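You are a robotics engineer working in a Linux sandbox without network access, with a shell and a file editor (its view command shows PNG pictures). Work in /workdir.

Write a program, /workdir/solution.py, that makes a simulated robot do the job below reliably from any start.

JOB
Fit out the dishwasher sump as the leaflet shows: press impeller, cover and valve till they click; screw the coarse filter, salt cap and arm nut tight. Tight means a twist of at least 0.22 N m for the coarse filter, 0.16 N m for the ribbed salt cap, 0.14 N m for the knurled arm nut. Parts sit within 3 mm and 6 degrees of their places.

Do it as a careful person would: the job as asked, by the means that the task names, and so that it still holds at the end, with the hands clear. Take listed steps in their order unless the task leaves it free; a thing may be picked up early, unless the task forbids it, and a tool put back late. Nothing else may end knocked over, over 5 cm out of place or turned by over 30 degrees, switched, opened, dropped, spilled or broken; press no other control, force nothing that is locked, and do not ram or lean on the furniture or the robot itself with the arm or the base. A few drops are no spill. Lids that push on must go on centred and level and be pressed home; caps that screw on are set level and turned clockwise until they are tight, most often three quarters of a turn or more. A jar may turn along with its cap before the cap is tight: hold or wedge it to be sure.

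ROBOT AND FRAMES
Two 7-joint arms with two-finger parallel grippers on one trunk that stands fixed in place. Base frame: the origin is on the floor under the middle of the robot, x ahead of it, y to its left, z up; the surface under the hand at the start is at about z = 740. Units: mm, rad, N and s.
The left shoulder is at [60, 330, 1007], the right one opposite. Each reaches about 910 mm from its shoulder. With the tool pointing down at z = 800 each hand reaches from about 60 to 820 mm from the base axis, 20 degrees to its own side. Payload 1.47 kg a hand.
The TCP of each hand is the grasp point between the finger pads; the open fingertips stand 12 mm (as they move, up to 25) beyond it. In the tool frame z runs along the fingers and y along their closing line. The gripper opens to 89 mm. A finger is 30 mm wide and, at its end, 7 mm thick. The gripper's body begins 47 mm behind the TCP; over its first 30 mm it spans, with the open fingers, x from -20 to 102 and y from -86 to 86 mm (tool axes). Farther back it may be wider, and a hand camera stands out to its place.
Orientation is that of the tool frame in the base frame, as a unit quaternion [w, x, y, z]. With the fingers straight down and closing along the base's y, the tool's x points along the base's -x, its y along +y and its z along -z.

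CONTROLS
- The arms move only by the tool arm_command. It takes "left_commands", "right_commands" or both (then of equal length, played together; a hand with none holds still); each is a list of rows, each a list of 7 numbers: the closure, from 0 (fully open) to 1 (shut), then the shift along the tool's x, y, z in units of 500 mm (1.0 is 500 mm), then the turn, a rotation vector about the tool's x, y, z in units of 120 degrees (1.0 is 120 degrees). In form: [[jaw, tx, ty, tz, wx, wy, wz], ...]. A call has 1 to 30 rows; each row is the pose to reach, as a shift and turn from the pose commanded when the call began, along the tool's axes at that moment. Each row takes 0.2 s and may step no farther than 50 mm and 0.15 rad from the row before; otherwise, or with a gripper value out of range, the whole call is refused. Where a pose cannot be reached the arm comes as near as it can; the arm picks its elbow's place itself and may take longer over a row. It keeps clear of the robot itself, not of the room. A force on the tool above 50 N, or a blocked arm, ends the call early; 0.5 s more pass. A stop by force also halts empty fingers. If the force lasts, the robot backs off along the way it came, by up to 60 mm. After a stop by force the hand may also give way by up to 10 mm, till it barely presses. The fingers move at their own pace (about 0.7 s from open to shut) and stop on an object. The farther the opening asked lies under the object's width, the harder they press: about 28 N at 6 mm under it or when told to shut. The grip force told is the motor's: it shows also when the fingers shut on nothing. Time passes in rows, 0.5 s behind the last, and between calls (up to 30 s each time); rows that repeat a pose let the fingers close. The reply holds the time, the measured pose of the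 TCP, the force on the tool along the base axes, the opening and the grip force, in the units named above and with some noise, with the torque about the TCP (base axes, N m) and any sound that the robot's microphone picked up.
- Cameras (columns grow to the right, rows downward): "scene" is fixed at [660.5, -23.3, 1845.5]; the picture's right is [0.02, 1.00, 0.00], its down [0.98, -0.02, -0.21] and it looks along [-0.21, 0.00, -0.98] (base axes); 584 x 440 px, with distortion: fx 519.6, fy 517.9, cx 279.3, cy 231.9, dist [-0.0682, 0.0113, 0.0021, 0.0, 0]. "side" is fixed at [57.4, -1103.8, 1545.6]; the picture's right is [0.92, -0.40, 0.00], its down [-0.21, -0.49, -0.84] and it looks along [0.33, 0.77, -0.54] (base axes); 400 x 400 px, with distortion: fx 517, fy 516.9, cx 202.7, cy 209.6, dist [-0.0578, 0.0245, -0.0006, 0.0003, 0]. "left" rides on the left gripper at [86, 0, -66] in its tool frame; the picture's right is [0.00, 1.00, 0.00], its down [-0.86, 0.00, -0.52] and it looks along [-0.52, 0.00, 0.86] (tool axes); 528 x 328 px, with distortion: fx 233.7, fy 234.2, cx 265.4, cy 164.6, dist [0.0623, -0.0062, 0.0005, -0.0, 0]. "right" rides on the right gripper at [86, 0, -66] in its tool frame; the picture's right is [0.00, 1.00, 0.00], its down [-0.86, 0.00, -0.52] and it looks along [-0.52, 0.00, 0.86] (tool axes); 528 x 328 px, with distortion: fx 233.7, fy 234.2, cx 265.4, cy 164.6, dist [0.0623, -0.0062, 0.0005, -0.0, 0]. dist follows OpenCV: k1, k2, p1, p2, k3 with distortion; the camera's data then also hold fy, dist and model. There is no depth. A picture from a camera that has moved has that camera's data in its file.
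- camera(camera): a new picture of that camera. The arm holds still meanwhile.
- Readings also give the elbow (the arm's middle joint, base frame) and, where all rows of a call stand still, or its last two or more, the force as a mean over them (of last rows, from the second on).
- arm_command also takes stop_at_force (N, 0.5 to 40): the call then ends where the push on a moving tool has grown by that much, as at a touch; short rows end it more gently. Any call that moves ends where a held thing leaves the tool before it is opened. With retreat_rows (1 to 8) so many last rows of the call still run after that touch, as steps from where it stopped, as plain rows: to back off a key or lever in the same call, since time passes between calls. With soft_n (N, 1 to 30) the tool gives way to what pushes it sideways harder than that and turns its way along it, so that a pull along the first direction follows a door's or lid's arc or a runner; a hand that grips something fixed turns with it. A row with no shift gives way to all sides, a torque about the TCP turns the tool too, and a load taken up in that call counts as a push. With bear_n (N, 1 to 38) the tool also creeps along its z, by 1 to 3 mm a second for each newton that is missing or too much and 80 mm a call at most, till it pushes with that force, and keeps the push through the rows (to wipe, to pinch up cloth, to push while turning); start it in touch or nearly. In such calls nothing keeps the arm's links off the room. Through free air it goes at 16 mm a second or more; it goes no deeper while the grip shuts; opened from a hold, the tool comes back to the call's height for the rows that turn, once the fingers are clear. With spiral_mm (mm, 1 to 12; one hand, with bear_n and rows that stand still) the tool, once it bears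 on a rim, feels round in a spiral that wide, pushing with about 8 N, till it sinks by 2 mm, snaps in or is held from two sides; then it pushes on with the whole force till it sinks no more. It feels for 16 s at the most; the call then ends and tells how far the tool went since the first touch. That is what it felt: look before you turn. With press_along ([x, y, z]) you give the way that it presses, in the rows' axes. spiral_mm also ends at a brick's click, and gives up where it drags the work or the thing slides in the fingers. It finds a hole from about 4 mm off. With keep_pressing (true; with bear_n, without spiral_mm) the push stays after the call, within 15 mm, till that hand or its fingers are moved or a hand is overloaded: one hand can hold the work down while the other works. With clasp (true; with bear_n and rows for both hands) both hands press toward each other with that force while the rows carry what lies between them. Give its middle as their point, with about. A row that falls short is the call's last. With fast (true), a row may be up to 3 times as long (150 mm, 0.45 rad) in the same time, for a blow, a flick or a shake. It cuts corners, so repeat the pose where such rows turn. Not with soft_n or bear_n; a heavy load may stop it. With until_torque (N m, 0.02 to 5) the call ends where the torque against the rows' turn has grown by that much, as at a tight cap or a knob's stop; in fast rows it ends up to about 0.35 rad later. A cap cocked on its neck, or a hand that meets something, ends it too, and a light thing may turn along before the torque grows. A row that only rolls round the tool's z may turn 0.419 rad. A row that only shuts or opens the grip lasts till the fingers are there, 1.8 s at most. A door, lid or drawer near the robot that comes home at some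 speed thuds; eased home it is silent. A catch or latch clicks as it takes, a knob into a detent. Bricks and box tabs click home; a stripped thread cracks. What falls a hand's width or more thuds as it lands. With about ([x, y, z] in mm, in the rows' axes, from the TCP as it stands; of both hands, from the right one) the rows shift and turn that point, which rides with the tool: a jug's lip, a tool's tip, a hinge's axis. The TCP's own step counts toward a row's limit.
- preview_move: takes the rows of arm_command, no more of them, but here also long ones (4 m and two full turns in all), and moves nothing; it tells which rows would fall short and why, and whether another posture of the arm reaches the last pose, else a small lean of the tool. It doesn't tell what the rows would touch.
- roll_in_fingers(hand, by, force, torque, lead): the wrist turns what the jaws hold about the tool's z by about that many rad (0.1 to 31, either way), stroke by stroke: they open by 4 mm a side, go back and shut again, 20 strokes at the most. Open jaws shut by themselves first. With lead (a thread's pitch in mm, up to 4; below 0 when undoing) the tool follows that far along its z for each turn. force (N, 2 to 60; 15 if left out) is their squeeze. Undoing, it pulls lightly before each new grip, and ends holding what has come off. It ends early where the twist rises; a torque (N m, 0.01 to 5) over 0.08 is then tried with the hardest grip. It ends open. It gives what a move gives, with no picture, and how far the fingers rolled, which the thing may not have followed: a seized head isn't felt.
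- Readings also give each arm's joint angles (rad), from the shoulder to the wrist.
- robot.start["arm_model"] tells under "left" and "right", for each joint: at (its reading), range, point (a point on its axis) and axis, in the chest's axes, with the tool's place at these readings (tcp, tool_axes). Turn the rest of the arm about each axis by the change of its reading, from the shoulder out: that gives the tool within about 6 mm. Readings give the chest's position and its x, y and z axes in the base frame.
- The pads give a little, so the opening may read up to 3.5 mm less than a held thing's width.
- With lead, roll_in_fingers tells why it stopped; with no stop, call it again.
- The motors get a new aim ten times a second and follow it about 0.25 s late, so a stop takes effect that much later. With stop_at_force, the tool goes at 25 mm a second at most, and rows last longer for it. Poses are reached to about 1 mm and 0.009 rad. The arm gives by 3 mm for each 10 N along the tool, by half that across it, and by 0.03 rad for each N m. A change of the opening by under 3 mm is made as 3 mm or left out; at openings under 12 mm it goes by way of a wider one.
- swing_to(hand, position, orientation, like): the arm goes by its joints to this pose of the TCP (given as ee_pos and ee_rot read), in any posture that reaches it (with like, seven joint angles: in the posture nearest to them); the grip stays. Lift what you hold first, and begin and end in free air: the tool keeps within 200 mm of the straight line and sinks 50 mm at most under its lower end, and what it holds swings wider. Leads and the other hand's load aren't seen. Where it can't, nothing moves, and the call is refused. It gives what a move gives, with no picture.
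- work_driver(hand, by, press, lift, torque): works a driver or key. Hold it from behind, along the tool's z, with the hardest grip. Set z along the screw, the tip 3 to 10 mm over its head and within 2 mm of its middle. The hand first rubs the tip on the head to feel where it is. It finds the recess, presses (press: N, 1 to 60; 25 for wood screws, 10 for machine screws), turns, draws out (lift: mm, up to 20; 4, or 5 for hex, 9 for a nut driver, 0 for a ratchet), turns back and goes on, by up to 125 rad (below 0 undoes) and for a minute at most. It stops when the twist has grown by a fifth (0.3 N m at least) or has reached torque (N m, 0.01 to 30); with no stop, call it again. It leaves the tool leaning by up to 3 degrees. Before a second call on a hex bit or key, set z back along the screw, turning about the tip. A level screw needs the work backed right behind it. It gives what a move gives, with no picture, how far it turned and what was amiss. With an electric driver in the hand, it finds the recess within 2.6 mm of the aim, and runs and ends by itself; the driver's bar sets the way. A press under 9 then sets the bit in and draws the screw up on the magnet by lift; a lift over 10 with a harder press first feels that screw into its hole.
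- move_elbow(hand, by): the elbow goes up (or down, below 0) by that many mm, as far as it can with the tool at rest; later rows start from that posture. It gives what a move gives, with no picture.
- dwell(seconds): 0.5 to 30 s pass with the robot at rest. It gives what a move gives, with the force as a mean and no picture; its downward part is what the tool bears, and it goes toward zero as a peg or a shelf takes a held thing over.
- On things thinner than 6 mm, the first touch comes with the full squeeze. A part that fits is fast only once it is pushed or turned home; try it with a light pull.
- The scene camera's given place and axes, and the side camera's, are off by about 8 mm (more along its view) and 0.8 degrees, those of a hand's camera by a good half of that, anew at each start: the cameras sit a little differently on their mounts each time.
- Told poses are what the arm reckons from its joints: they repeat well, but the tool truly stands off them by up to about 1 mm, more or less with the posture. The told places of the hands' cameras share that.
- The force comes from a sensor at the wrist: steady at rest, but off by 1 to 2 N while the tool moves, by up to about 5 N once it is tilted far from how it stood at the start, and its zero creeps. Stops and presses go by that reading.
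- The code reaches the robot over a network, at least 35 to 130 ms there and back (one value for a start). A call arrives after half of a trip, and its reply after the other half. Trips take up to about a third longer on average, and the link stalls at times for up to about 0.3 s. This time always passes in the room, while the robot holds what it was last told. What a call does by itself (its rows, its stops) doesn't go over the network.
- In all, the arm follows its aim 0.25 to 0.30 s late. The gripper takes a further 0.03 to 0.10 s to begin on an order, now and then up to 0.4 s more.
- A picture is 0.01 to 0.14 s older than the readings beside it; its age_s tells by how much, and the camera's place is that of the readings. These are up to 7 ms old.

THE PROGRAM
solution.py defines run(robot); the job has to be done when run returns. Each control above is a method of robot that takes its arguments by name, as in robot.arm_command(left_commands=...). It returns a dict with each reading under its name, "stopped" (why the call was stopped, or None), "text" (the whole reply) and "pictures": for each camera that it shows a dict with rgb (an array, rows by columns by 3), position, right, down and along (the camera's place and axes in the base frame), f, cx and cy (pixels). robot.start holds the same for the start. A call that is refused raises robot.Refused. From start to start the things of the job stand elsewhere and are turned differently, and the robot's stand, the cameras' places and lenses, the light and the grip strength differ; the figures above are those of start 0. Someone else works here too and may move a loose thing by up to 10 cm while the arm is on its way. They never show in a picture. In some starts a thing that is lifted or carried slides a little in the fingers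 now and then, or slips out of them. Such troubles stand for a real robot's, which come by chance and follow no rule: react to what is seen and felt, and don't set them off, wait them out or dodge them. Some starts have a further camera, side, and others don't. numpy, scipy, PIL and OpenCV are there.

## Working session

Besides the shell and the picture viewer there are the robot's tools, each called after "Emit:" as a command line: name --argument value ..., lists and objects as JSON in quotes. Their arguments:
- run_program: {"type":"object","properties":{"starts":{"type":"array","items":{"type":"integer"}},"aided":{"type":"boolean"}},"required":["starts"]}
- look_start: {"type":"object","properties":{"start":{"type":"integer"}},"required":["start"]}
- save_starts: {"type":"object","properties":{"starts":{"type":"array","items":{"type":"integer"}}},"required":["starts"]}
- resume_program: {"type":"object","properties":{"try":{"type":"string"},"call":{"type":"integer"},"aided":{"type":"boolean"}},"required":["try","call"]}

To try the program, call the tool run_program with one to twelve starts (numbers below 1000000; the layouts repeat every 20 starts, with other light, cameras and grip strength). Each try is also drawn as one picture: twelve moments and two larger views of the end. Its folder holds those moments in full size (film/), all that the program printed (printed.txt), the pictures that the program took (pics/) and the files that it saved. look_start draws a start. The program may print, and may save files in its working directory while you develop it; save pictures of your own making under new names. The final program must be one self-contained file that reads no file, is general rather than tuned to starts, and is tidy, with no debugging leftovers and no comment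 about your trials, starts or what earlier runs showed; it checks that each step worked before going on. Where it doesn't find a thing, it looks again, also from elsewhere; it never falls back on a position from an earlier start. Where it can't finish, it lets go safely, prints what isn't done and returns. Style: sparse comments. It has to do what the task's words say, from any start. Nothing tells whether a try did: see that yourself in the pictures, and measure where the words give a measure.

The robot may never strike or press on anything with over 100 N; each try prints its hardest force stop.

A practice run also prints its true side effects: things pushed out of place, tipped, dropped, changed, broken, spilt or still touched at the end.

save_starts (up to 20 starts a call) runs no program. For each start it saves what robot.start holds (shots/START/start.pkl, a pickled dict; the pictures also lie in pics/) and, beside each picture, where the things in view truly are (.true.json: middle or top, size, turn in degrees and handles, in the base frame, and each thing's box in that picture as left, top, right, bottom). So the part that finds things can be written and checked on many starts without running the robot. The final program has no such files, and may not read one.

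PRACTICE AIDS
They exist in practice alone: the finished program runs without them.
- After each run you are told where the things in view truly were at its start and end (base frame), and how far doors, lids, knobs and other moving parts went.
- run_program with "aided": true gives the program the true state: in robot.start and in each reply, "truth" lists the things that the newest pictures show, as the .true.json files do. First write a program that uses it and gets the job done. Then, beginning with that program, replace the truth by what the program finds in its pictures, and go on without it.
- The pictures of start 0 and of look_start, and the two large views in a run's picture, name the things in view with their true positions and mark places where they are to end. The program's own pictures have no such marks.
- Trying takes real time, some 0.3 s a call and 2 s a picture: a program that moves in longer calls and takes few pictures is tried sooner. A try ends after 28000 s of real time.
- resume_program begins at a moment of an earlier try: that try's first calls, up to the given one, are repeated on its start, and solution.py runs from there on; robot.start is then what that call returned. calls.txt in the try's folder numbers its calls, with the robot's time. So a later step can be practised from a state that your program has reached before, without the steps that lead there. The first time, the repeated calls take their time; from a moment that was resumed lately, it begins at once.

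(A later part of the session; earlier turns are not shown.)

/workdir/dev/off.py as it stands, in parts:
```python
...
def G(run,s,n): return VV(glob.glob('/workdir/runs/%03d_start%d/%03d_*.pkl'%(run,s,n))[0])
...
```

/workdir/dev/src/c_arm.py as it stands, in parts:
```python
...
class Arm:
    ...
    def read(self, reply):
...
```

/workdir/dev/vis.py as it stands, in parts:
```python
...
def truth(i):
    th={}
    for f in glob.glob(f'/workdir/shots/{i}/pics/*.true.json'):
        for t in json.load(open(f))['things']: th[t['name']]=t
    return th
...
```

```bash
cd /workdir/dev; cat src/f_job.py; cat dbg.py; cat off.py ed.py quick.py
```

```text
class Job:
    def __init__(self, robot):
        self.robot = robot
        self.arms = [Arm(robot, "left"), Arm(robot, "right")]
        self.bench = Bench(kit())
        self.lookout = Lookout(robot, self.arms, self.bench)

    def attempt(self, tries, step, *args):
        for _ in range(tries):
            try:
                step(*args)
                return True
            except (Trouble, self.robot.Refused) as trouble:
                print(f"{trouble}.")
                self.let_go()
        return False

    def let_go(self):
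        """Empties the hands safely."""
        for arm in self.arms:
            part = arm.load
            if part is None:
                continue
            if arm.opening > 2 and not part.placed:
                with suppress(Trouble, self.robot.Refused):
                    self.set_down(arm, self.bench.free_spot([arm], arm.pos, part))
            arm.load, part.lost_at = None, arm.pos
            arm.jaws(part.width + 10)

    def install(self, part):
        if part.lost_at is not None:
            self.lookout.hunt(part, part.lost_at)
        try:
            arm = self.hand_for(part)
            if not part.placed:
                self.take(arm, part)
                self.insert(arm, part)
            {"press": self.press, "screw": self.screw, "lay": self.lay}[part.fit](arm, part)
        except (Trouble, self.robot.Refused):
            part.lost_at = part.foot
            raise
        part.fitted, part.lost_at = True, None

    def hand_for(self, part):
        """The arm that is to fit the part; if need be the other one first passes it along the board."""
        bench = self.bench
        ends = [part.foot + (part.height + 45) * UP, bench.on_deck(part.place, part.entry + part.depth + 22)]
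        able = [arm for arm in self.arms if all(bench.reaches(arm, end) for end in ends)]
        if able:
            return min(able, key=lambda arm: max(flat(end - arm.shoulder) for end in ends))
        giver, taker = (min(self.arms, key=lambda arm: flat(end - arm.shoulder)) for end in ends)
        if giver is not taker:
            self.take(giver, part)
            self.set_down(giver, bench.free_spot(self.arms, part.foot, part))
        return taker

    def take(self, arm, part):
        self.lookout.locate(arm, part)
        self.grip(arm, part, self.bench.best_yaw(arm, part.foot, part, part.key)[1])

    def grip(self, arm, part, yaw):
        rot = tool(yaw)
        pos = part.foot - rot @ [0, part.offset, part.depth]
        above = pos + (part.height - part.grip + 6) * UP
        arm.open_for(part)
        if abs(yaw - arm.yaw) > 0.15 or flat(pos - arm.pos) > 30:
            self.lookout.go(arm, np.r_[pos[:2], max(arm.pos[2], above[2] + 10)], yaw)
        for goal, within in ((above, 0.8), (pos, 0.5)):
            if not arm.line(goal, rot, stop_at_force=7) and arm.pos[2] > goal[2] + 1.5:
                arm.rise(20)
                raise Trouble(f"the fingers met something at the {part.name}")
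            arm.settle(goal, rot, within)
        arm.jaws(0)
        if not arm.holds(part):
            arm.jaws(part.width + 14)
            raise Trouble(f"the fingers missed the {part.name}")
        arm.load, arm.hold = part, arm.rot.T @ (part.foot - arm.pos)
        arm.hold[1] = part.offset

    def set_down(self, arm, spot):
        bench, part = self.bench, arm.load
        yaw = bench.best_yaw(arm, spot, part, bench.board_yaw if part.shape.period else None)[1]
        pos = spot - tool(yaw) @ arm.hold
        self.lookout.go(arm, pos + 14 * UP, yaw)
        arm.lower(pos[2], 4)
        arm.release()
        part.foot, part.yaw = spot, yaw - np.pi / 2

    def insert(self, arm, part):
        """Brings the held part to rest in its place."""
        bench, arm.heard = self.bench, ""
        seat = bench.on_deck(part.place, part.rest)
        keyed = part.shape.period and part.fit == "lay"
        if part.fit == "screw" and not part.pitch:
            yaw = arm.bearing(seat) + WRIST_SWING
        else:
            yaw = bench.best_yaw(arm, seat, part, bench.deck_yaw if keyed else None)[1]
        aside = sum(p.play for p in bench.parts if p.fitted and p.place == SUMP and part.stand) * 0.7

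        def over_place(level):
            return bench.on_deck(part.place, level) + aside - tool(yaw) @ arm.hold

        for _ in range(3):
            self.lookout.go(arm, over_place(part.entry + 22), yaw)
            skew = self.lookout.line_up(arm)
            if keyed:
                yaw += wrap(bench.deck_yaw + np.pi / 2 - skew - yaw, np.pi)
            if not arm.holds(part):
                raise Trouble(f"the {part.name} has slipped out")
            if flat(over_place(0) - arm.pos) > 8:
                continue
            goal = over_place(part.rest)[2]
            if part.offset:
                self.hook(arm, part, yaw)
            else:
                arm.settle(over_place(part.entry + 3), tool(yaw))
                arm.lower(goal, 5)
                if arm.pos[2] > goal + 2.5 and not keyed:
                    arm.bear(8, 3, spiral_mm=4)
            if part.offset or arm.pos[2] < goal + 3.2:
                part.foot, part.yaw, part.placed = bench.on_deck(part.place, part.seat), yaw - np.pi / 2, True
                return
            arm.rise(12)
        raise Trouble(f"the {part.name} does not go in")

    def hook(self, arm, part, yaw):
        """Hangs the ring's free side behind the neck and draws it snug, so that all of it drops clear."""
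        rot, away = tool(yaw) @ turned([0.12, 0, 0]), tool(yaw)[:, 1]
        pos = self.bench.on_deck(part.place, part.entry) + 2.5 * away - rot @ arm.hold
        arm.settle(pos + 7 * UP, rot, 1.5)
        unloaded = arm.force
        arm.settle(pos - 0.5 * UP, rot)
        for way, force, steps in ((-away, 2, 9), (-UP, 3, 5), (-away, 3, 3), (-UP, 3, 2)):
            arm.nudge(way, force, steps, unloaded)
        arm.load = None
        arm.jaws(part.width + 8)

    def feel(self, arm, part):
        """Sets the shut fingertips on the placed part; returns how far it stands over its seat."""
        if arm.load:
            arm.release()
        top = self.bench.on_deck(part.place, part.seat + part.height)
        pos, yaw = top + fingertip(0) * UP, self.bench.best_yaw(arm, top)[1]
        if flat(pos - arm.pos) < 10:
            arm.rise(max(pos[2] + 12 - arm.pos[2], 0))
        else:
            self.lookout.go(arm, pos + 40 * UP, yaw)
        arm.jaws(0)
        arm.settle(pos + 9 * UP, tool(yaw), 1)
        arm.lower(pos[2])
        return arm.pos[2] - pos[2]

    def press(self, arm, part):
        if abs(self.feel(arm, part) - 1) < 3:
            for force in (15, 22, 30, 38):
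                if "snap" not in arm.heard:
                    arm.bear(force, 5)
            if "snap" not in arm.heard:
                arm.line(arm.pos - 2.5 * UP)
        arm.rise(20)
        if "snap" not in arm.heard:
            raise Trouble(f"the {part.name} did not click")

    def screw(self, arm, part):
        if arm.load and arm.hold[2] > part.depth + 2.5:
            arm.release()
        if arm.load is None:
            self.take(arm, part)
        torque, snug = 1.5 * part.torque, False
        for _ in range(5 if part.pitch else 0):
            arm.read(self.robot.roll_in_fingers(hand=arm.side, by=31, force=25, torque=torque, lead=part.pitch))
            snug = bool(arm.reply["stopped"])
            if snug:
                break
        for _ in range(7):
            if arm.yaw - arm.bearing(arm.pos) < 0.7 - WRIST_SWING:
                self.wind_back(arm, part)
            arm.jaws(0)
            arm.load, before = part, arm.yaw
            room = before - arm.bearing(arm.pos) + WRIST_SWING
            stopped = arm.twist(0.5, torque, 0.04) if snug else arm.twist(room, torque, 0.09)
            tight, snug = snug and stopped and before - arm.yaw < 0.2, stopped
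            arm.release()
            if tight:
                break
        else:
            raise Trouble(f"the {part.name} does not get tight")
        part.yaw = arm.yaw - np.pi / 2
        proud = self.feel(arm, part)
        arm.rise(20)
        if abs(proud) > 2.5:
            raise Trouble(f"the {part.name} is tight but not down")

    def wind_back(self, arm, part):
        """Takes the open hand half a turn back over the part."""
        pos, yaw = arm.pos, arm.yaw + np.pi
        arm.rise(part.height - part.grip + 8)
        arm.line(arm.pos, tool(yaw - np.pi / 2))
        arm.line(arm.pos, tool(yaw))
        arm.line(pos, tool(yaw), stop_at_force=7)
        arm.settle(pos, tool(yaw))

    def lay(self, arm, part):
        if arm.load:
            arm.release()
        yaw = arm.yaw
        for turn in (0, -1.2 * np.sign(yaw - arm.bearing(part.foot))):
            view = self.lookout.look_from(arm, part.foot + (part.height + 70) * UP, yaw + turn)
            self.lookout.follow_housing(view)
            if self.lookout.sits(view, part):
                return
        raise Trouble(f"the {part.name} does not sit right")

    def square_up(self, part):
        """Turns the spray arm back along the housing if fitting the nut has swung it."""
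        bench, lookout = self.bench, self.lookout
        arm = self.hand_for(part)
        for _ in range(3):
            yaw = bench.best_yaw(arm, part.foot, part, bench.deck_yaw)[1]
            arm.open_for(part)
            view = lookout.look_from(arm, part.foot + 130 * UP, yaw)
            lookout.follow_housing(view)
            seen = lookout.in_place(view, part, part.seat)
            if seen.score < 0.4:
                break
            part.yaw, skew = seen.yaw, wrap(seen.yaw - bench.deck_yaw, np.pi)
            if abs(skew) < 0.045:
                return
            self.grip(arm, part, bench.best_yaw(arm, part.foot, part, part.yaw)[1])
            arm.line(arm.pos, tool(arm.yaw - skew))
            arm.release()
        raise Trouble(f"the {part.name} does not lie along the housing")

    def do(self):
        """Returns what is left undone."""
        parts = self.bench.parts
        if self.attempt(3, self.lookout.survey):
            for part in parts:
                if not self.attempt(6, self.install, part):
                    break
            else:
                spray = next(part for part in parts if part.name == "short spray arm")
                spray.fitted = self.attempt(2, self.square_up, spray)
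        if self.bench.board is not None:
            for arm in self.arms:
                self.attempt(2, self.lookout.park, arm)
        return [part.name for part in parts if not part.fitted]


def run(robot):
    undone = Job(robot).do()
    print(f"Not fitted: {', '.join(undone)}." if undone else "The sump is fitted out.")
import pickle, functools, traceback, copy
np.set_printoptions(precision=1, suppress=True, linewidth=220)
LOG = open('log.txt', 'w')
class G: job = None; n = 0; t = 0; depth = 0; step = 'start'; truth = {}; last = None
def log(*a): print('%4.0f' % G.t, ' ' * G.depth, *a, file=LOG, flush=True)
SKIP = ('ee_', 'wrist_force', 'torque:', 'grip_width', 'finger_force', 'joint angles', 'elbow:', 'chest', 'joints allow', 'hardest', 'stops so far', 'time:', 'mean force')
def extra(reply): return [l[:200] for l in reply['text'].split('\n') if l and not any(k in l[:30] for k in SKIP)]
def rel(p):
    d = G.job.bench.deck
    return p - d if d is not None else p
def state(a): return '%s %s yaw %.2f F %s Tz %.2f w %.1f/%.0f' % (a.side[0], rel(a.pos), a.yaw, a.force, a.torque[2], a.opening, a.squeeze)
_read = Arm.read
def read(self, reply):
    out = _read(self, reply); G.t = reply.get('time', G.t)
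    if G.job and reply is not G.last and extra(reply): log('!', state(self), extra(reply))
    G.last = reply
    return out
Arm.read = read
def look(self):
    out = self.robot.camera(camera=self.side)
    pic = dict(out['pictures'][self.side]); v = View(pic, self); G.n += 1
    G.truth = {t['name']: t for t in out.get('truth', [])}
    b = G.job.bench
    pic.update(truth=out.get('truth', []), opening=self.opening, side=self.side, mount=self.mount.copy(), bias=self.bias, hold=self.hold, load=self.load and self.load.name,
               camera_place=self.camera_place, camera_axes=self.camera_axes,
               bench=dict(board=b.board, board_yaw=b.board_yaw, deck=copy.copy(b.deck), deck_yaw=b.deck_yaw, parts=[(p.foot, p.yaw, p.placed, p.fitted) for p in b.parts]))
    name = '%03d_%s' % (G.n, G.step.replace(' ', '_'))
    pickle.dump(pic, open(name + '.pkl', 'wb'))
    t = G.truth.get(G.step)
    log('look', name, *(['TRUE', rel(np.r_[t['centre'][:2], t['foot_top_z'][0]]), t['yaw'] + 90, 'tilt', t['tilt']] if t else []))
    return v
Arm.look = look
def show(x):
    if isinstance(x, Part): return x.name + ('@%s %.0f' % (rel(x.foot), np.degrees(x.yaw)) if x.foot is not None else '')
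    if isinstance(x, Arm): return state(x)
    if isinstance(x, Sighting): return 'seen %s score %.2f (%.2f %.2f %.2f) tilt %.1f yaw %.1f' % (rel(x.foot), x.score, x.shown, x.support, x.colour, np.degrees(x.tilt), np.degrees(x.yaw))
    if isinstance(x, View): return ''
    if isinstance(x, float): return '%.2f' % x
    if isinstance(x, list): return '[' + ', '.join(show(k) for k in x[:6]) + ']' if not (x and isinstance(x[0], tuple)) else ''
    return str(x)
def trace(cls, name, enter=False, after=None):
    f = getattr(cls, name)
    @functools.wraps(f)
    def g(self, *a, **k):
        if name == 'install': G.step = a[0].name
        if enter: log('>', name, *[show(x) for x in a])
        G.depth += 1
        try: out = f(self, *a, **k)
        except Exception as e:
            G.depth -= 1; log('X', name, repr(e)[:300]); raise
        G.depth -= 1
        log('<', name, *([state(self)] if cls is Arm else []), *[show(x) for x in a], k or '', '->', show(out) if out is not None else '', after(self, *a) if after else '')
        return out
    setattr(cls, name, g)
def deck(lo, *a):
    t = G.truth.get('sump housing'); b = lo.bench
    return 'deck %s %.1f' % (b.deck, np.degrees(b.deck_yaw)) + (' true %s %s' % (np.array(t['centre'][:2]) + [0, 11], t['yaw'] + 90) if t else '')
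for n in ('install', 'let_go', 'set_down'): trace(Job, n, True)
for n in ('grip', 'insert', 'feel', 'press', 'screw', 'lay', 'wind_back', 'hook', 'square_up'): trace(Job, n)
trace(Lookout, 'hunt', True)
for n in ('locate', 'in_place', 'assign', 'line_up', 'sits'): trace(Lookout, n, after=(lambda lo, a: 'hold %s' % a.hold) if n == 'line_up' else None)
trace(Lookout, 'follow_housing', after=deck)
trace(Lookout, 'calibrate', after=lambda lo, a: 'mount %s %s ' % (a.mount[:3], np.degrees(a.mount[3:])) + deck(lo))
trace(Lookout, 'touch_board', after=lambda lo, a: 'bias %.1f' % a.bias)
for n in ('lower', 'twist', 'release', 'nudge'): trace(Arm, n)
_assign = Lookout.assign.__wrapped__
def assign(self, options, parts):
    out = _assign(self, options, parts)
    if parts: log('assign', [show(p) for p in parts if p not in out], 'left', [p.name for p in out])
    return out
Lookout.assign = assign
_fit = fit
def fit(view, shape, *a, **k):
    s = _fit(view, shape, *a, **k)
    if traceback.extract_stack(limit=2)[0].name in ('line_up', 'locate'): log('  fit', show(s))
    return s
ONLY = None
def run(robot):
    G.job = job = Job(robot)
    if ONLY:
        inst = job.install
        job.install = lambda p: inst(p) if any(k in p.name for k in ONLY) else None
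    try: undone = job.do()
    except Exception:
        log(traceback.format_exc()); raise
    log('UNDONE', undone); print('undone', len(undone), undone[:1])
import sys,glob,pickle,time,types,os
sys.path.insert(0,'/workdir/dev')
import vis
for f in sorted(glob.glob('/workdir/dev/src/*.py')): exec(compile(open(f).read(),f,'exec'))
np.set_printoptions(precision=2,suppress=True,linewidth=200)
def arms(i):
    r=types.SimpleNamespace(start=vis.start(i)); return {s:Arm(r,s) for s in('left','right')}
def V(path,arm):
    p=pickle.load(open(path+'.pkl','rb')); arm.opening=p['opening']; v=View(p,arm); v.truth={t['name']:t for t in p.get('truth',[])}; return v
def draw(v,items,sc=2):
    im=cv2.resize(np.clip(v.rgb*(0.6+0.4*v.usable[...,None]),0,255).astype(np.uint8)[...,::-1],None,fx=sc,fy=sc,interpolation=cv2.INTER_CUBIC)
    for s in items:
        if s.matches is None: continue
        for u in v.project(s.foot+s.matches[0]@s.rot.T): cv2.circle(im,tuple(int(round(x)) for x in (u+.5)*sc-.5),1,(0,0,255),-1)
    return im
def VV(path):
    p=pickle.load(open(path,'rb'))
    a=types.SimpleNamespace(mount=p['mount'],opening=p['opening'],camera_axes=p['camera_axes'],camera_place=p['camera_place'],bias=p['bias'])
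    v=View(p,a); v.p=p; v.truth={t['name']:t for t in p['truth']}
    b=v.bench=Bench(kit()); s=p['bench']; b.deck,b.deck_yaw,b.board,b.board_yaw=s['deck'].copy(),s['deck_yaw'],s['board'],s['board_yaw']
    for q,(f,y,pl,fi) in zip(b.parts,s['parts']): q.foot,q.yaw,q.placed,q.fitted=f,y,pl,fi
    v.P={q.name.split()[0]:q for q in b.parts}; v.lo=Lookout(None,None,b)
    return v
def G(run,s,n): return VV(glob.glob('/workdir/runs/%03d_start%d/%03d_*.pkl'%(run,s,n))[0])
def tfoot(v,p):
    t=v.truth.get(p.name); return None if t is None else np.r_[t['centre'][:2],t['foot_top_z'][0]]
def S(s): return '%s yaw %.0f tilt %.1f score %.2f (%.2f %.2f %.2f)'%(s.foot,np.degrees(s.yaw),np.degrees(s.tilt),s.score,s.shown,s.support,s.colour)
def sub(f, a, b):
    s=open(f).read(); assert s.count(a)==1,(f,a,s.count(a)); open(f,'w').write(s.replace(a,b))
def between(f, a, b, new):
    s=open(f).read(); i=s.index(a); j=s.index(b,i) if b else len(s); open(f,'w').write(s[:i]+new+s[j:])
A,B,C,D,E,F=['/workdir/dev/src/'+n+'.py' for n in ('a_model','b_vision','c_arm','d_bench','e_lookout','f_job')]
def quick(robot, side='right'):
    G.job = job = Job(robot); b = job.bench
    T = {t['name']: t for t in robot.start['truth']}
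    b.deck = np.array(T['sump housing']['centre']) + [0, 11, -11.]; b.board = b.deck - 50 * UP
    relp = [(-75,370),(90,370),(-75,200),(5,370),(-85,-200),(60,245),(-85,-290),(-75,290),(0,-200),(0,-375),(0,-280),(75,-240)]
    for p, r in zip(b.parts, relp):
        p.foot = b.board + np.r_[r, p.stand]; p.yaw = np.pi / 2 * (p.name == 'short spray arm')
    return job, b, {p.name.split()[0]: p for p in b.parts}
def true(a, part):
    G.step = part.name; a.look(); t = G.truth.get(part.name)
    return t
```

```bash
cd /workdir/runs; c() { sed 's/  */ /g; s/\[ /[/g; s/ \]/]/g' | cut -c1-230; }; for s in 60; do echo == $s; awk '/> install flat/{f=1} /> install ribbed/{f=0} f' 015_start$s/log.txt | c | head -90; done
```

```text
== 60
 243 > install flat filter@[61.1 245.5 -41.6] -0
 250 look 021_flat_filter TRUE [60.6 245.2 -42.] 0.0 tilt 0
 250 fit seen [61.6 245.2 -42.] score 0.91 (1.00 0.91 0.75) tilt 0.0 yaw -0.3
 250 < locate l [61.3 245.2 49.9] yaw 1.57 F [-0.3 -0.2 -0.2] Tz 0.00 w 80.8/0 flat filter@[61.6 245.2 -42.] -0 -> 
 256 < grip l [61.9 245. -18.1] yaw 1.56 F [0.1 -0.3 -0.2] Tz 0.00 w 66.8/28 flat filter@[61.6 245.2 -42.] -0 1.57 -> 
 260 look 022_flat_filter TRUE [-32.4 64.2 35.] 1.0 tilt 0
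 260 fit seen [-31.3 63.3 35.5] score 0.63 (0.88 0.63 0.72) tilt 0.9 yaw 0.6
 260 < follow_housing -> True deck [539.2 -65.5 812.] -0.2 true [538. -65.] 0.0
 260 < line_up l [-33.7 63.9 59.4] yaw 1.57 F [-0.4 0. -0.8] Tz 0.00 w 66.8/28 -> 0.01 hold [0.3 0.2 23.9]
 265 < lower l [-31.8 63.9 32.7] yaw 1.56 F [-0.8 0. 4.3] Tz 0.00 w 66.8/28 835.86 5 -> 
 269 look 023_flat_filter TRUE [-32.2 64.5 34.] 0.0 tilt 1
 269 fit seen [-31.3 64.4 34.2] score 0.66 (0.88 0.66 0.73) tilt 0.5 yaw 0.1
 269 < follow_housing -> True deck [539.3 -65.3 812.] -0.2 true [538. -65.] 0.0
 269 < line_up l [-32. 64.2 58.2] yaw 1.56 F [0. 0. -0.5] Tz 0.00 w 66.8/28 -> 0.02 hold [0.3 0.4 23.9]
 277 < lower l [-31.6 63.7 27.5] yaw 1.56 F [-1.2 1.2 5.3] Tz 0.05 w 66.8/28 835.86 5 -> 
 282 look 024_flat_filter TRUE [-33.3 65.3 33.] -1.0 tilt 0
 282 fit seen [-31.7 64.5 33.2] score 0.62 (0.88 0.62 0.73) tilt 0.7 yaw -0.9
 282 < follow_housing -> True deck [539.1 -65.1 812.] -0.2 true [538. -65.] 0.0
 282 < line_up l [-32.2 64.5 57.1] yaw 1.55 F [-0.3 -0.2 -0.8] Tz 0.00 w 66.8/28 -> 0.01 hold [0.3 0.4 23.9]
 290 < lower l [-31.7 63.2 27.1] yaw 1.56 F [-2.2 0.9 5.7] Tz 0.03 w 66.8/28 835.86 5 -> 
 292 X insert Trouble('the flat filter does not go in')
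 292 X install Trouble('the flat filter does not go in')
 292 > let_go
 293 < let_go -> 
 293 > install flat filter@[59.9 245.2 -42.] -0
 293 > hunt flat filter@[59.9 245.2 -42.] -0 [508.2 -2.5 851.4]
 302 look 025_flat_filter TRUE [-31.1 63.1 4.] 0.0 tilt 6
 302 < follow_housing -> True deck [537.5 -65. 812.] 0.1 true [538. -65.] 0.0
 302 < in_place flat filter 0 -> seen [-31. 62.7 1.8] score 0.62 (1.00 0.62 0.83) tilt 2.1 yaw 0.4 
 302 < in_place flat filter 0 -> seen [-31. 62.7 1.8] score 0.62 (1.00 0.62 0.83) tilt 2.1 yaw 0.4 
 302 < sits flat filter -> False 
 302 < hunt flat filter@[-31. 62.7 1.8] 0 [508.2 -2.5 851.4] -> 
 306 look 026_flat_filter TRUE [-29.5 63. 4.] 0.0 tilt 6
 306 assign [] left ['flat filter']
 306 fit seen [-28.6 66. 0.] score 0.53 (1.00 0.53 0.82) tilt 0.0 yaw 1.5
 306 < locate r [-30.5 62.4 93.7] yaw -1.57 F [-0.4 -0.1 0.6] Tz 0.01 w 80.5/0 flat filter@[-28.6 66. 0.] 1 -> 
 314 < grip r [-30.1 67.8 26.4] yaw -1.54 F [-3.5 0. 4.4] Tz 0.05 w 67.2/28 flat filter@[-28.6 66. 0.] 1 -1.54 -> 
 318 look 027_flat_filter TRUE [-32.5 63. 35.] -2.0 tilt 2
 318 fit seen [-32.1 63. 36.2] score 0.66 (0.89 0.66 0.78) tilt 2.2 yaw 178.3
 318 < follow_housing -> True deck [537.8 -65.1 812.] 0.1 true [538. -65.] 0.0
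 318 < line_up r [-32.5 66.8 60.8] yaw -1.56 F [-0.3 0.1 0.2] Tz 0.01 w 67.2/27 -> -0.01 hold [1.7 -0.2 26.4]
 323 < lower r [-32.1 66.5 37.] yaw -1.56 F [-0.9 0. 3.6] Tz 0.01 w 67.2/28 838.36 5 -> 
 328 look 028_flat_filter TRUE [-31.8 63.1 33.] -1.0 tilt 2
 328 fit seen [-32.2 62.7 35.3] score 0.71 (0.89 0.71 0.80) tilt 2.1 yaw 179.0
 328 < follow_housing -> True deck [537.9 -65.1 812.] 0.0 true [538. -65.] 0.0
 328 < line_up r [-32.1 66.2 59.8] yaw -1.55 F [-0.3 0.1 0.1] Tz 0.01 w 67.2/28 -> -0.01 hold [1.7 -0.3 26.4]
 333 < lower r [-32.5 66.5 28.1] yaw -1.56 F [-0.4 -0.3 4.] Tz 0.01 w 67.2/28 838.36 5 -> 
 333 < insert r [-32.5 66.5 28.1] yaw -1.56 F [-0.4 -0.3 4.] Tz 0.01 w 67.2/28 flat filter@[-33. 64. 0.] -179 -> 
 335 < release r [-32.4 66.1 29.1] yaw -1.56 F [-0.3 -0.3 0.5] Tz 0.02 w 76.6/0 -> 
 338 look 029_flat_filter TRUE [-31.9 63.1 4.] -2.0 tilt 0
 338 < follow_housing -> True deck [537.7 -64.8 812.] -0.1 true [538. -65.] 0.0
 338 < in_place flat filter@[-32.9 64.1 0.] -180 0 -> seen [-32.5 62.2 3.6] score 0.84 (1.00 0.84 0.83) tilt 0.2 yaw -1.6 
 338 < sits flat filter@[-32.9 64.1 0.] -180 -> False 
 342 look 030_flat_filter TRUE [-31.7 62.8 4.] -2.0 tilt 0
 342 < follow_housing -> True deck [537.5 -65.2 812.] 0.1 true [538. -65.] 0.0
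 342 < in_place flat filter@[-33.1 64. 0.] -179 0 -> seen [-32.6 62.6 3.2] score 0.76 (1.00 0.76 0.83) tilt 0.5 yaw -1.7 
 342 < sits flat filter@[-33.1 64. 0.] -179 -> False 
 342 X lay Trouble('the flat filter does not sit right')
 342 X install Trouble('the flat filter does not sit right')
 342 > let_go
 342 < let_go -> 
 342 > install flat filter@[-33.1 64. 0.] -179
 342 > hunt flat filter@[-33.1 64. 0.] -179 [504.5 -1.2 812.]
 345 look 031_flat_filter TRUE [-31.5 63.2 4.] -2.0 tilt 0
 345 < follow_housing -> True deck [537.8 -65.1 812.] 0.0 true [538. -65.] 0.0
 345 < in_place flat filter 0 -> seen [-32.5 62.4 3.4] score 0.87 (1.00 0.87 0.84) tilt 0.7 yaw -1.8 
 345 < in_place flat filter 0 -> seen [-32.5 62.4 3.4] score 0.87 (1.00 0.87 0.84) tilt 0.7 yaw -1.8 
 345 < sits flat filter -> False 
 345 < hunt flat filter@[-32.5 62.4 3.4] -2 [504.5 -1.2 812.] -> 
 350 look 032_flat_filter TRUE [-31.8 63.1 4.] -2.0 tilt 0
 350 < locate r [-32.2 62.2 95.8] yaw -1.60 F [-0.1 -0.1 0.3] Tz 0.01 w 80.8/0 flat filter@[-32.3 62.5 3.2] -2 -> 
 361 < grip r [-32.8 62.7 27.] yaw -1.59 F [-0.2 -0.1 0.7] Tz 0.01 w 66.8/28 flat filter@[-32.3 62.5 3.2] -2 -1.60 -> 
 364 look 033_flat_filter TRUE [-31.8 64.1 34.] -1.0 tilt 1
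 364 fit seen [-32.4 63.6 35.] score 0.66 (0.87 0.66 0.79) tilt 0.2 yaw 179.3
 364 < follow_housing -> True deck [537.7 -64.9 812.] -0.1 true [538. -65.] 0.0
 364 < line_up r [-31.9 63.9 57.9] yaw -1.58 F [-0.4 -0.1 -0.6] Tz 0.01 w 66.8/28 -> -0.01 hold [0.2 0. 23.7]
 369 < lower r [-31.2 64.7 31.8] yaw -1.56 F [-0.4 -0.1 4.7] Tz 0.02 w 66.8/28 835.74 5 -> 
 373 look 034_flat_filter TRUE [-31.7 63.9 35.] 0.0 tilt 0
 373 fit seen [-32.7 63.7 34.7] score 0.67 (0.87 0.67 0.80) tilt 0.0 yaw -180.0
 373 < follow_housing -> True deck [537.6 -64.8 812.] -0.1 true [538. -65.] 0.0
 373 < line_up r [-32.2 64.1 57.8] yaw -1.56 F [-0.4 0. 0.] Tz 0.02 w 66.8/28 -> -0.01 hold [0.2 0.1 23.7]
 379 < lower r [-31.4 65.3 34.2] yaw -1.56 F [-0.1 -0.2 4.4] Tz 0.02 w 66.8/28 835.74 5 -> 
 384 look 035_flat_filter TRUE [-31.6 64.8 34.] 0.0 tilt 1
 384 fit seen [-31.9 64.4 34.9] score 0.69 (0.87 0.69 0.79) tilt 0.9 yaw 179.4
 384 < follow_housing -> True deck [537.8 -64.8 812.] -0.1 true [538. -65.] 0.0
 384 < line_up r [-31.7 65. 57.7] yaw -1.57 F [-0.3 0.2 0.] Tz 0.02 w 66.8/28 -> -0.00 hold [0.2 0. 23.7]
 388 < lower r [-31.6 65.2 31.5] yaw -1.57 F [-0.4 -0.1 4.7] Tz 0.02 w 66.8/28 835.74 5 -> 
 390 X insert Trouble('the flat filter does not go in')
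 390 X install Trouble('the flat filter does not go in')
 390 > let_go
```

```bash
cd /workdir/runs; c() { sed 's/  */ /g; s/\[ /[/g; s/ \]/]/g' | cut -c1-170; }; for d in 014_start* 015_start*; do echo == $d; grep -h "in_place micro" $d/log.txt | tail -1 | c | sed 's/.*-> //';  awk '/> install flat/{f=1} /> install ribbed/{f=0} f' $d/log.txt | grep -E "< lower|X insert|< sits" | c | sed 's/w 6.*//' | head -8; done
```

```text
== 014_start42
 535 < lower l [-32.8 62.9 23.3] yaw 1.58 F [0.6 0.1 3.5] Tz 0.05 
 540 < sits flat filter@[-33.5 63.8 0.] 0 -> True 
== 014_start44
 385 < lower l [-33.2 64. 23.5] yaw 1.58 F [0.8 0.2 3.6] Tz 0.03 
 390 < sits flat filter@[-33. 64. 0.] -0 -> True 
== 014_start49
 262 < lower l [-32.4 64.3 24.3] yaw 1.57 F [-3. 1.8 5.2] Tz -0.11 
 267 < sits flat filter@[-32.6 64.2 0.] -1 -> True 
== 014_start57
 286 < lower l [-34. 63.6 24.2] yaw 1.57 F [0.4 -0.2 3.2] Tz 0.04 
 291 < sits flat filter@[-33.8 63.6 0.] 0 -> True 
== 015_start60
 265 < lower l [-31.8 63.9 32.7] yaw 1.56 F [-0.8 0. 4.3] Tz 0.00 
 277 < lower l [-31.6 63.7 27.5] yaw 1.56 F [-1.2 1.2 5.3] Tz 0.05 
 290 < lower l [-31.7 63.2 27.1] yaw 1.56 F [-2.2 0.9 5.7] Tz 0.03 
 292 X insert Trouble('the flat filter does not go in')
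 302 < sits flat filter -> False 
 323 < lower r [-32.1 66.5 37.] yaw -1.56 F [-0.9 0. 3.6] Tz 0.01 
 333 < lower r [-32.5 66.5 28.1] yaw -1.56 F [-0.4 -0.3 4.] Tz 0.01 
 338 < sits flat filter@[-32.9 64.1 0.] -180 -> False 
== 015_start61
 274 < lower l [-33.2 64.1 26.1] yaw 1.56 F [-2.6 1.7 5.2] Tz 0.02 
 279 < sits flat filter@[-32.8 64.1 0.] -0 -> True 
== 015_start63
 295 < lower l [-33.3 64. 23.9] yaw 1.57 F [1.9 -0.2 4.4] Tz -0.06 
 300 < sits flat filter@[-32.8 64.1 0.] -0 -> True 
== 015_start65
 270 < lower l [-30.4 64.1 36.] yaw 1.56 F [-1. 0.2 5.3] Tz -0.01 
 279 < lower l [-30.2 63.3 28.3] yaw 1.56 F [-1.4 1.4 5.8] Tz -0.06 
 291 < lower l [-30.1 63.8 35.9] yaw 1.51 F [-1.1 0.2 4.4] Tz 0.00 
 293 X insert Trouble('the flat filter does not go in')
 302 < sits flat filter -> False 
 324 < lower r [-30.5 64.8 36.] yaw -1.57 F [-1. -0.2 4.4] Tz 0.00 
 332 < lower r [-31.1 65. 36.] yaw -1.57 F [-1. -0.4 4.4] Tz 0.01 
 344 < lower r [-30.6 64.8 28.2] yaw -1.58 F [-0.8 0.1 4.8] Tz 0.00 
== 015_start66
 287 < lower l [-31.5 63.3 35.6] yaw 1.56 F [0.3 0.7 4.4] Tz -0.02 
 297 < lower l [-31. 63.4 35.7] yaw 1.57 F [0.3 0.5 4.3] Tz -0.01 
 306 < lower l [-30.8 63.3 27.6] yaw 1.57 F [0.6 0.1 4.2] Tz 0.03 
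 308 X insert Trouble('the flat filter does not go in')
 318 < sits flat filter -> False 
 338 < lower r [-31. 65.6 33.3] yaw -1.57 F [-0.4 -0.2 5.7] Tz -0.01 
 351 < lower r [-31.5 64.9 32.2] yaw -1.60 F [-0.3 -0.5 5.3] Tz -0.01 
 362 < lower r [-30.7 65.9 32.8] yaw -1.57 F [-0.8 -0.6 5.4] Tz -0.02 
== 015_start67
 250 < lower l [-32.6 63.3 28.7] yaw 1.57 F [1. -0.5 3.9] Tz 0.01 
 259 < lower l [-32.4 63.2 28.4] yaw 1.57 F [0.5 -0.8 3.5] Tz 0.00 
 270 < lower l [-32.3 63. 31.7] yaw 1.57 F [-1.6 0.2 6.1] Tz -0.01 
 272 X insert Trouble('the flat filter does not go in')
 276 < sits flat filter -> True 
 280 < sits flat filter@[-32.8 64.1 0.] 179 -> True 
== 015_start68
 276 < lower l [-32.5 64.2 30.3] yaw 1.57 F [-0.3 -0.4 4.] Tz 0.01 
 286 < lower l [-31.5 64.4 27.5] yaw 1.55 F [-1.3 0.8 4.6] Tz 0.03 
 296 < lower l [-31.3 64.2 29.7] yaw 1.57 F [-1.3 0.3 4.4] Tz 0.01 
 297 X insert Trouble('the flat filter does not go in')
 308 < sits flat filter -> False 
 334 < lower l [-31.9 63.9 23.] yaw 1.56 F [0. -1. 3.6] Tz 0.04 
 339 < sits flat filter@[-32.6 64.2 0.] -1 -> True 
== 015_start70
 262 < lower l [-31.9 63.4 27.1] yaw 1.58 F [-1.3 0.7 5.8] Tz 0.03 
 271 < lower l [-31.5 64. 27.1] yaw 1.58 F [-0.4 0. 4.5] Tz 0.02 
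 282 < lower l [-31.7 64.3 27.6] yaw 1.58 F [0.8 -0.5 3.3] Tz 0.00 
 284 X insert Trouble('the flat filter does not go in')
 289 < sits flat filter -> False 
 305 < sits flat filter -> False 
 321 < sits flat filter -> False 
 329 < sits flat filter -> False 
== 015_start72
 270 < lower l [-32.4 63.5 23.9] yaw 1.58 F [-0.5 0.5 5.3] Tz -0.03 
 275 < sits flat filter@[-33. 64. 0.] 0 -> True 
== 015_start75
 275 < lower l [-32.4 63.7 24.2] yaw 1.57 F [-1.7 0.9 5.7] Tz 0.01 
 280 < sits flat filter@[-33. 64. 0.] 0 -> True 
```

```bash
cd /workdir/runs; c() { sed 's/  */ /g; s/\[ /[/g; s/ \]/]/g' | cut -c1-200; }; for d in 014_start* 015_start*; do echo -n "$d "; cat $d/log.txt | c | awk '/> install micro/{f=1} /> install pump cover/{f=0} f' | grep -E "< in_place|look" | tail -2 | sed 's/.*-> //; s/.*TRUE/TRUE/' | tr '\n' ' '; echo; done; cd /workdir/dev; python3 - <<'E'
exec(open('off.py').read())
v=G(15,60,22)
print({k:v.truth[k] for k in ('flat filter','micro filter')})
E
```

```text
014_start42 TRUE [-33.3 63. -34.] -12.0 tilt 0 seen [-33.6 62.1 -35.1] score 0.82 (0.87 0.82 0.97) tilt 0.7 yaw 0.6  
014_start44 TRUE [-32.2 64.2 -34.] 5.0 tilt 0 seen [-33.6 64.4 -34.2] score 0.93 (0.87 0.93 0.94) tilt 0.1 yaw 0.1  
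014_start49 TRUE [-31.4 64.7 -34.] 2.0 tilt 0 seen [-32.2 64.8 -33.8] score 0.96 (0.88 0.96 0.94) tilt 0.3 yaw -0.2  
014_start57 TRUE [-34.7 64.1 -34.] 7.0 tilt 0 seen [-34.6 64.5 -34.1] score 0.96 (0.87 0.96 0.97) tilt 0.3 yaw 0.7  
015_start60 TRUE [-33. 65.4 -34.] -11.0 tilt 0 seen [-31.6 64.6 -33.4] score 0.99 (0.87 0.99 0.74) tilt 0.3 yaw -0.2  
015_start61 TRUE [-33.1 65.8 -34.] 3.0 tilt 0 seen [-33.3 65.3 -33.9] score 0.96 (0.87 0.96 0.98) tilt 0.1 yaw -0.1  
015_start63 TRUE [-33.9 65.1 -34.] 5.0 tilt 0 seen [-33.6 64.2 -34.2] score 0.83 (0.88 0.83 0.94) tilt 0.8 yaw -0.1  
015_start65 TRUE [-31.7 65.4 -34.] 6.0 tilt 0 seen [-31.9 64.7 -33.9] score 0.99 (0.87 0.99 0.96) tilt 0.4 yaw -0.5  
015_start66 TRUE [-33.3 65.7 -34.] 6.0 tilt 0 seen [-32.3 64.8 -33.7] score 0.93 (0.88 0.93 0.95) tilt 0.4 yaw -0.3  
015_start67 TRUE [-33.1 63.7 -34.] -12.0 tilt 0 seen [-33. 63.1 -34.7] score 0.85 (0.87 0.85 0.91) tilt 0.4 yaw -0.2  
015_start68 TRUE [-32.1 65.7 -34.] -10.0 tilt 0 seen [-32.8 65.3 -33.8] score 0.89 (0.87 0.89 0.99) tilt 0.4 yaw -0.2  
015_start70 TRUE [-33. 65.1 -34.] -10.0 tilt 0 seen [-32.2 64.2 -34.4] score 0.90 (0.88 0.90 0.99) tilt 0.4 yaw 0.1  
015_start72 TRUE [-32.9 63.8 -34.] -12.0 tilt 0 seen [-33. 63.7 -34.] score 0.86 (0.87 0.88 0.65) tilt 0.6 yaw 0.1  
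015_start75 TRUE [-32.3 65.3 -34.] 12.0 tilt 0 seen [-32.4 64.2 -33.9] score 0.95 (0.88 0.95 0.98) tilt 0.3 yaw 0.1  
{'flat filter': {'name': 'flat filter', 'centre': [505.0, -1.0, 858.0], 'size': [116.0, 84.0, 22.0], 'yaw': -89.0, 'tilt': 0, 'foot_top_z': [847.0, 869.0]}, 'micro filter': {'name': 'micro filter', 'centre': [506.0, 0.0, 801.0], 'size': [57.0, 57.0, 46.0], 'yaw': -101.0, 'tilt': 0, 'foot_top_z': [778.0, 824.0]}}
```

```bash
cd /workdir/runs; c() { sed 's/  */ /g; s/\[ /[/g; s/ \]/]/g' | cut -c1-200; }; for d in 014_start49 015_start6[15678] 015_start70; do echo == $d;  cat $d/log.txt | c | awk '/> install flat/{f=1} /X insert|< lay/{f=0} f' | grep -E "< grip|< lower|line_up|look|follow_h" | sed 's/F \[.*w [0-9./]*//; s/_flat_filter//; s/follow_housing -> True//' | head -10; done
```

```text
== 014_start49
 248 look 024 TRUE [59.7 245.5 -42.] 0.0 tilt 0
 254 < grip l [59.6 246.6 -17.7] yaw 1.56  flat filter@[59.6 246.3 -42.] -0 1.57 -> 
 258 look 025 TRUE [-33.3 64.5 34.] 1.0 tilt 0
 258 <  deck [487.8 -14.4 812.] -0.3 true [488. -15.] 0.0
 258 < line_up l [-32.6 63.9 58.4] yaw 1.57  -> 0.00 hold [-0.3 0.3 24.3]
 262 < lower l [-32.4 64.3 24.3] yaw 1.57  836.26 5 -> 
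 267 look 026 TRUE [-32.8 63.4 0.] 1.0 tilt 0
 267 <  deck [487.7 -14.6 812.] -0.3 true [488. -15.] 0.0
== 015_start61
 259 look 021 TRUE [61. 245.9 -42.] 0.0 tilt 0
 265 < grip l [61.5 244.8 -18.1] yaw 1.57  flat filter@[61.5 245.3 -42.] -0 1.57 -> 
 269 look 022 TRUE [-32. 64.9 34.] 1.0 tilt 0
 269 <  deck [588.6 -15.9 812.] -0.1 true [588. -15.] 0.0
 269 < line_up l [-33.6 64. 58.1] yaw 1.58  -> 0.00 hold [0.5 0.5 23.9]
 274 < lower l [-33.2 64.1 26.1] yaw 1.56  835.86 5 -> 
 279 look 023 TRUE [-33.6 64.9 0.] 0.0 tilt 0
 279 <  deck [588.2 -15.8 812.] -0.2 true [588. -15.] 0.0
== 015_start65
 255 look 021 TRUE [59.7 245. -42.] 0.0 tilt 0
 261 < grip l [60. 243.1 -18.] yaw 1.56  flat filter@[60. 243.3 -42.] -1 1.56 -> 
 266 look 022 TRUE [-32.3 66. 33.] 1.0 tilt 0
 266 <  deck [537.8 -116.6 812.] -0.6 true [538. -115.] 0.0
 266 < line_up l [-32.3 65.2 57.5] yaw 1.57  -> 0.00 hold [0.4 -0.8 24.]
 270 < lower l [-30.4 64.1 36.] yaw 1.56  835.96 5 -> 
 274 look 023 TRUE [-31.8 65.6 33.] 4.0 tilt 0
 274 <  deck [537.4 -116.2 812.] -0.6 true [538. -115.] 0.0
 274 < line_up l [-30.9 63.4 57.9] yaw 1.56  -> 0.00 hold [0.4 -0.8 24.]
 279 < lower l [-30.2 63.3 28.3] yaw 1.56  835.96 5 -> 
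== 015_start66
 268 look 021 TRUE [59.6 243.4 -42.] 0.0 tilt 0
 275 < grip l [60.1 241.9 -18.] yaw 1.57  flat filter@[59.8 242.3 -42.] -0 1.57 -> 
 280 look 022 TRUE [-32.4 66.4 34.] 0.0 tilt 0
 280 <  deck [538.3 -116. 812.] -0.3 true [538. -115.] 0.0
 280 < line_up l [-32.6 67.2 58.] yaw 1.56  -> -0.00 hold [0.5 -0.6 24.]
 287 < lower l [-31.5 63.3 35.6] yaw 1.56  835.96 5 -> 
 292 look 023 TRUE [-32.3 66. 34.] 0.0 tilt 0
 292 <  deck [538.3 -116. 812.] -0.4 true [538. -115.] 0.0
 292 < line_up l [-32. 64.4 58.] yaw 1.57  -> -0.00 hold [0.5 -0.7 24.]
 297 < lower l [-31. 63.4 35.7] yaw 1.57  835.96 5 -> 
== 015_start67
 230 look 021 TRUE [59.5 246. -42.] 0.0 tilt 0
 238 < grip l [59.1 246.6 -17.5] yaw 1.56  flat filter@[58.8 246.5 -42.] -0 1.57 -> 
 243 look 022 TRUE [-32.5 63. 35.] 1.0 tilt 0
 243 <  deck [586.9 -14.7 812.] -0.3 true [588. -15.] 0.0
 243 < line_up l [-31. 61.4 59.2] yaw 1.58  -> -0.00 hold [-0.1 0.1 24.5]
 250 < lower l [-32.6 63.3 28.7] yaw 1.57  836.46 5 -> 
 255 look 023 TRUE [-33.9 63.7 34.] 0.0 tilt 0
 255 <  deck [586.7 -14.5 812.] -0.4 true [588. -15.] 0.0
 255 < line_up l [-33.1 63.4 58.2] yaw 1.57  -> 0.00 hold [-0.1 0.2 24.5]
 259 < lower l [-32.4 63.2 28.4] yaw 1.57  836.46 5 -> 
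== 015_start68
 257 look 021 TRUE [61. 244.4 -42.] 0.0 tilt 0
 264 < grip l [60.8 244. -18.] yaw 1.57  flat filter@[60.2 244.2 -42.] -0 1.56 -> 
 269 look 022 TRUE [-33. 64.4 33.] 0.0 tilt 1
 269 <  deck [536.9 -65.6 812.] -0.3 true [538. -65.] 0.0
 269 < line_up l [-33.3 65.4 57.8] yaw 1.58  -> -0.01 hold [0.3 -0.7 24.]
 276 < lower l [-32.5 64.2 30.3] yaw 1.57  835.96 5 -> 
 281 look 023 TRUE [-31.9 64.6 28.] 0.0 tilt 6
 281 <  deck [537.3 -65.6 812.] -0.3 true [538. -65.] 0.0
 281 < line_up l [-32.3 64.5 57.4] yaw 1.58  -> 0.02 hold [0.3 -0.8 24.]
 286 < lower l [-31.5 64.4 27.5] yaw 1.55  835.96 5 -> 
== 015_start70
 245 look 021 TRUE [60.3 245.2 -42.] 0.0 tilt 0
 252 < grip l [61.5 245. -18.3] yaw 1.58  flat filter@[61.2 244.7 -42.] 0 1.57 -> 
 256 look 022 TRUE [-32.7 65.2 34.] -1.0 tilt 0
 256 <  deck [589.3 -65.3 812.] 0.1 true [588. -65.] 0.0
 256 < line_up l [-34.3 64.9 58.5] yaw 1.57  -> -0.00 hold [-0.3 0.1 23.7]
 262 < lower l [-31.9 63.4 27.1] yaw 1.58  835.66 5 -> 
 267 look 023 TRUE [-32.3 65.3 33.] 0.0 tilt 1
 267 <  deck [589.1 -65.3 812.] 0.1 true [588. -65.] 0.0
 267 < line_up l [-32.4 64.7 57.4] yaw 1.58  -> -0.01 hold [-0.3 0.2 23.7]
 271 < lower l [-31.5 64. 27.1] yaw 1.58  835.66 5 -> 
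```

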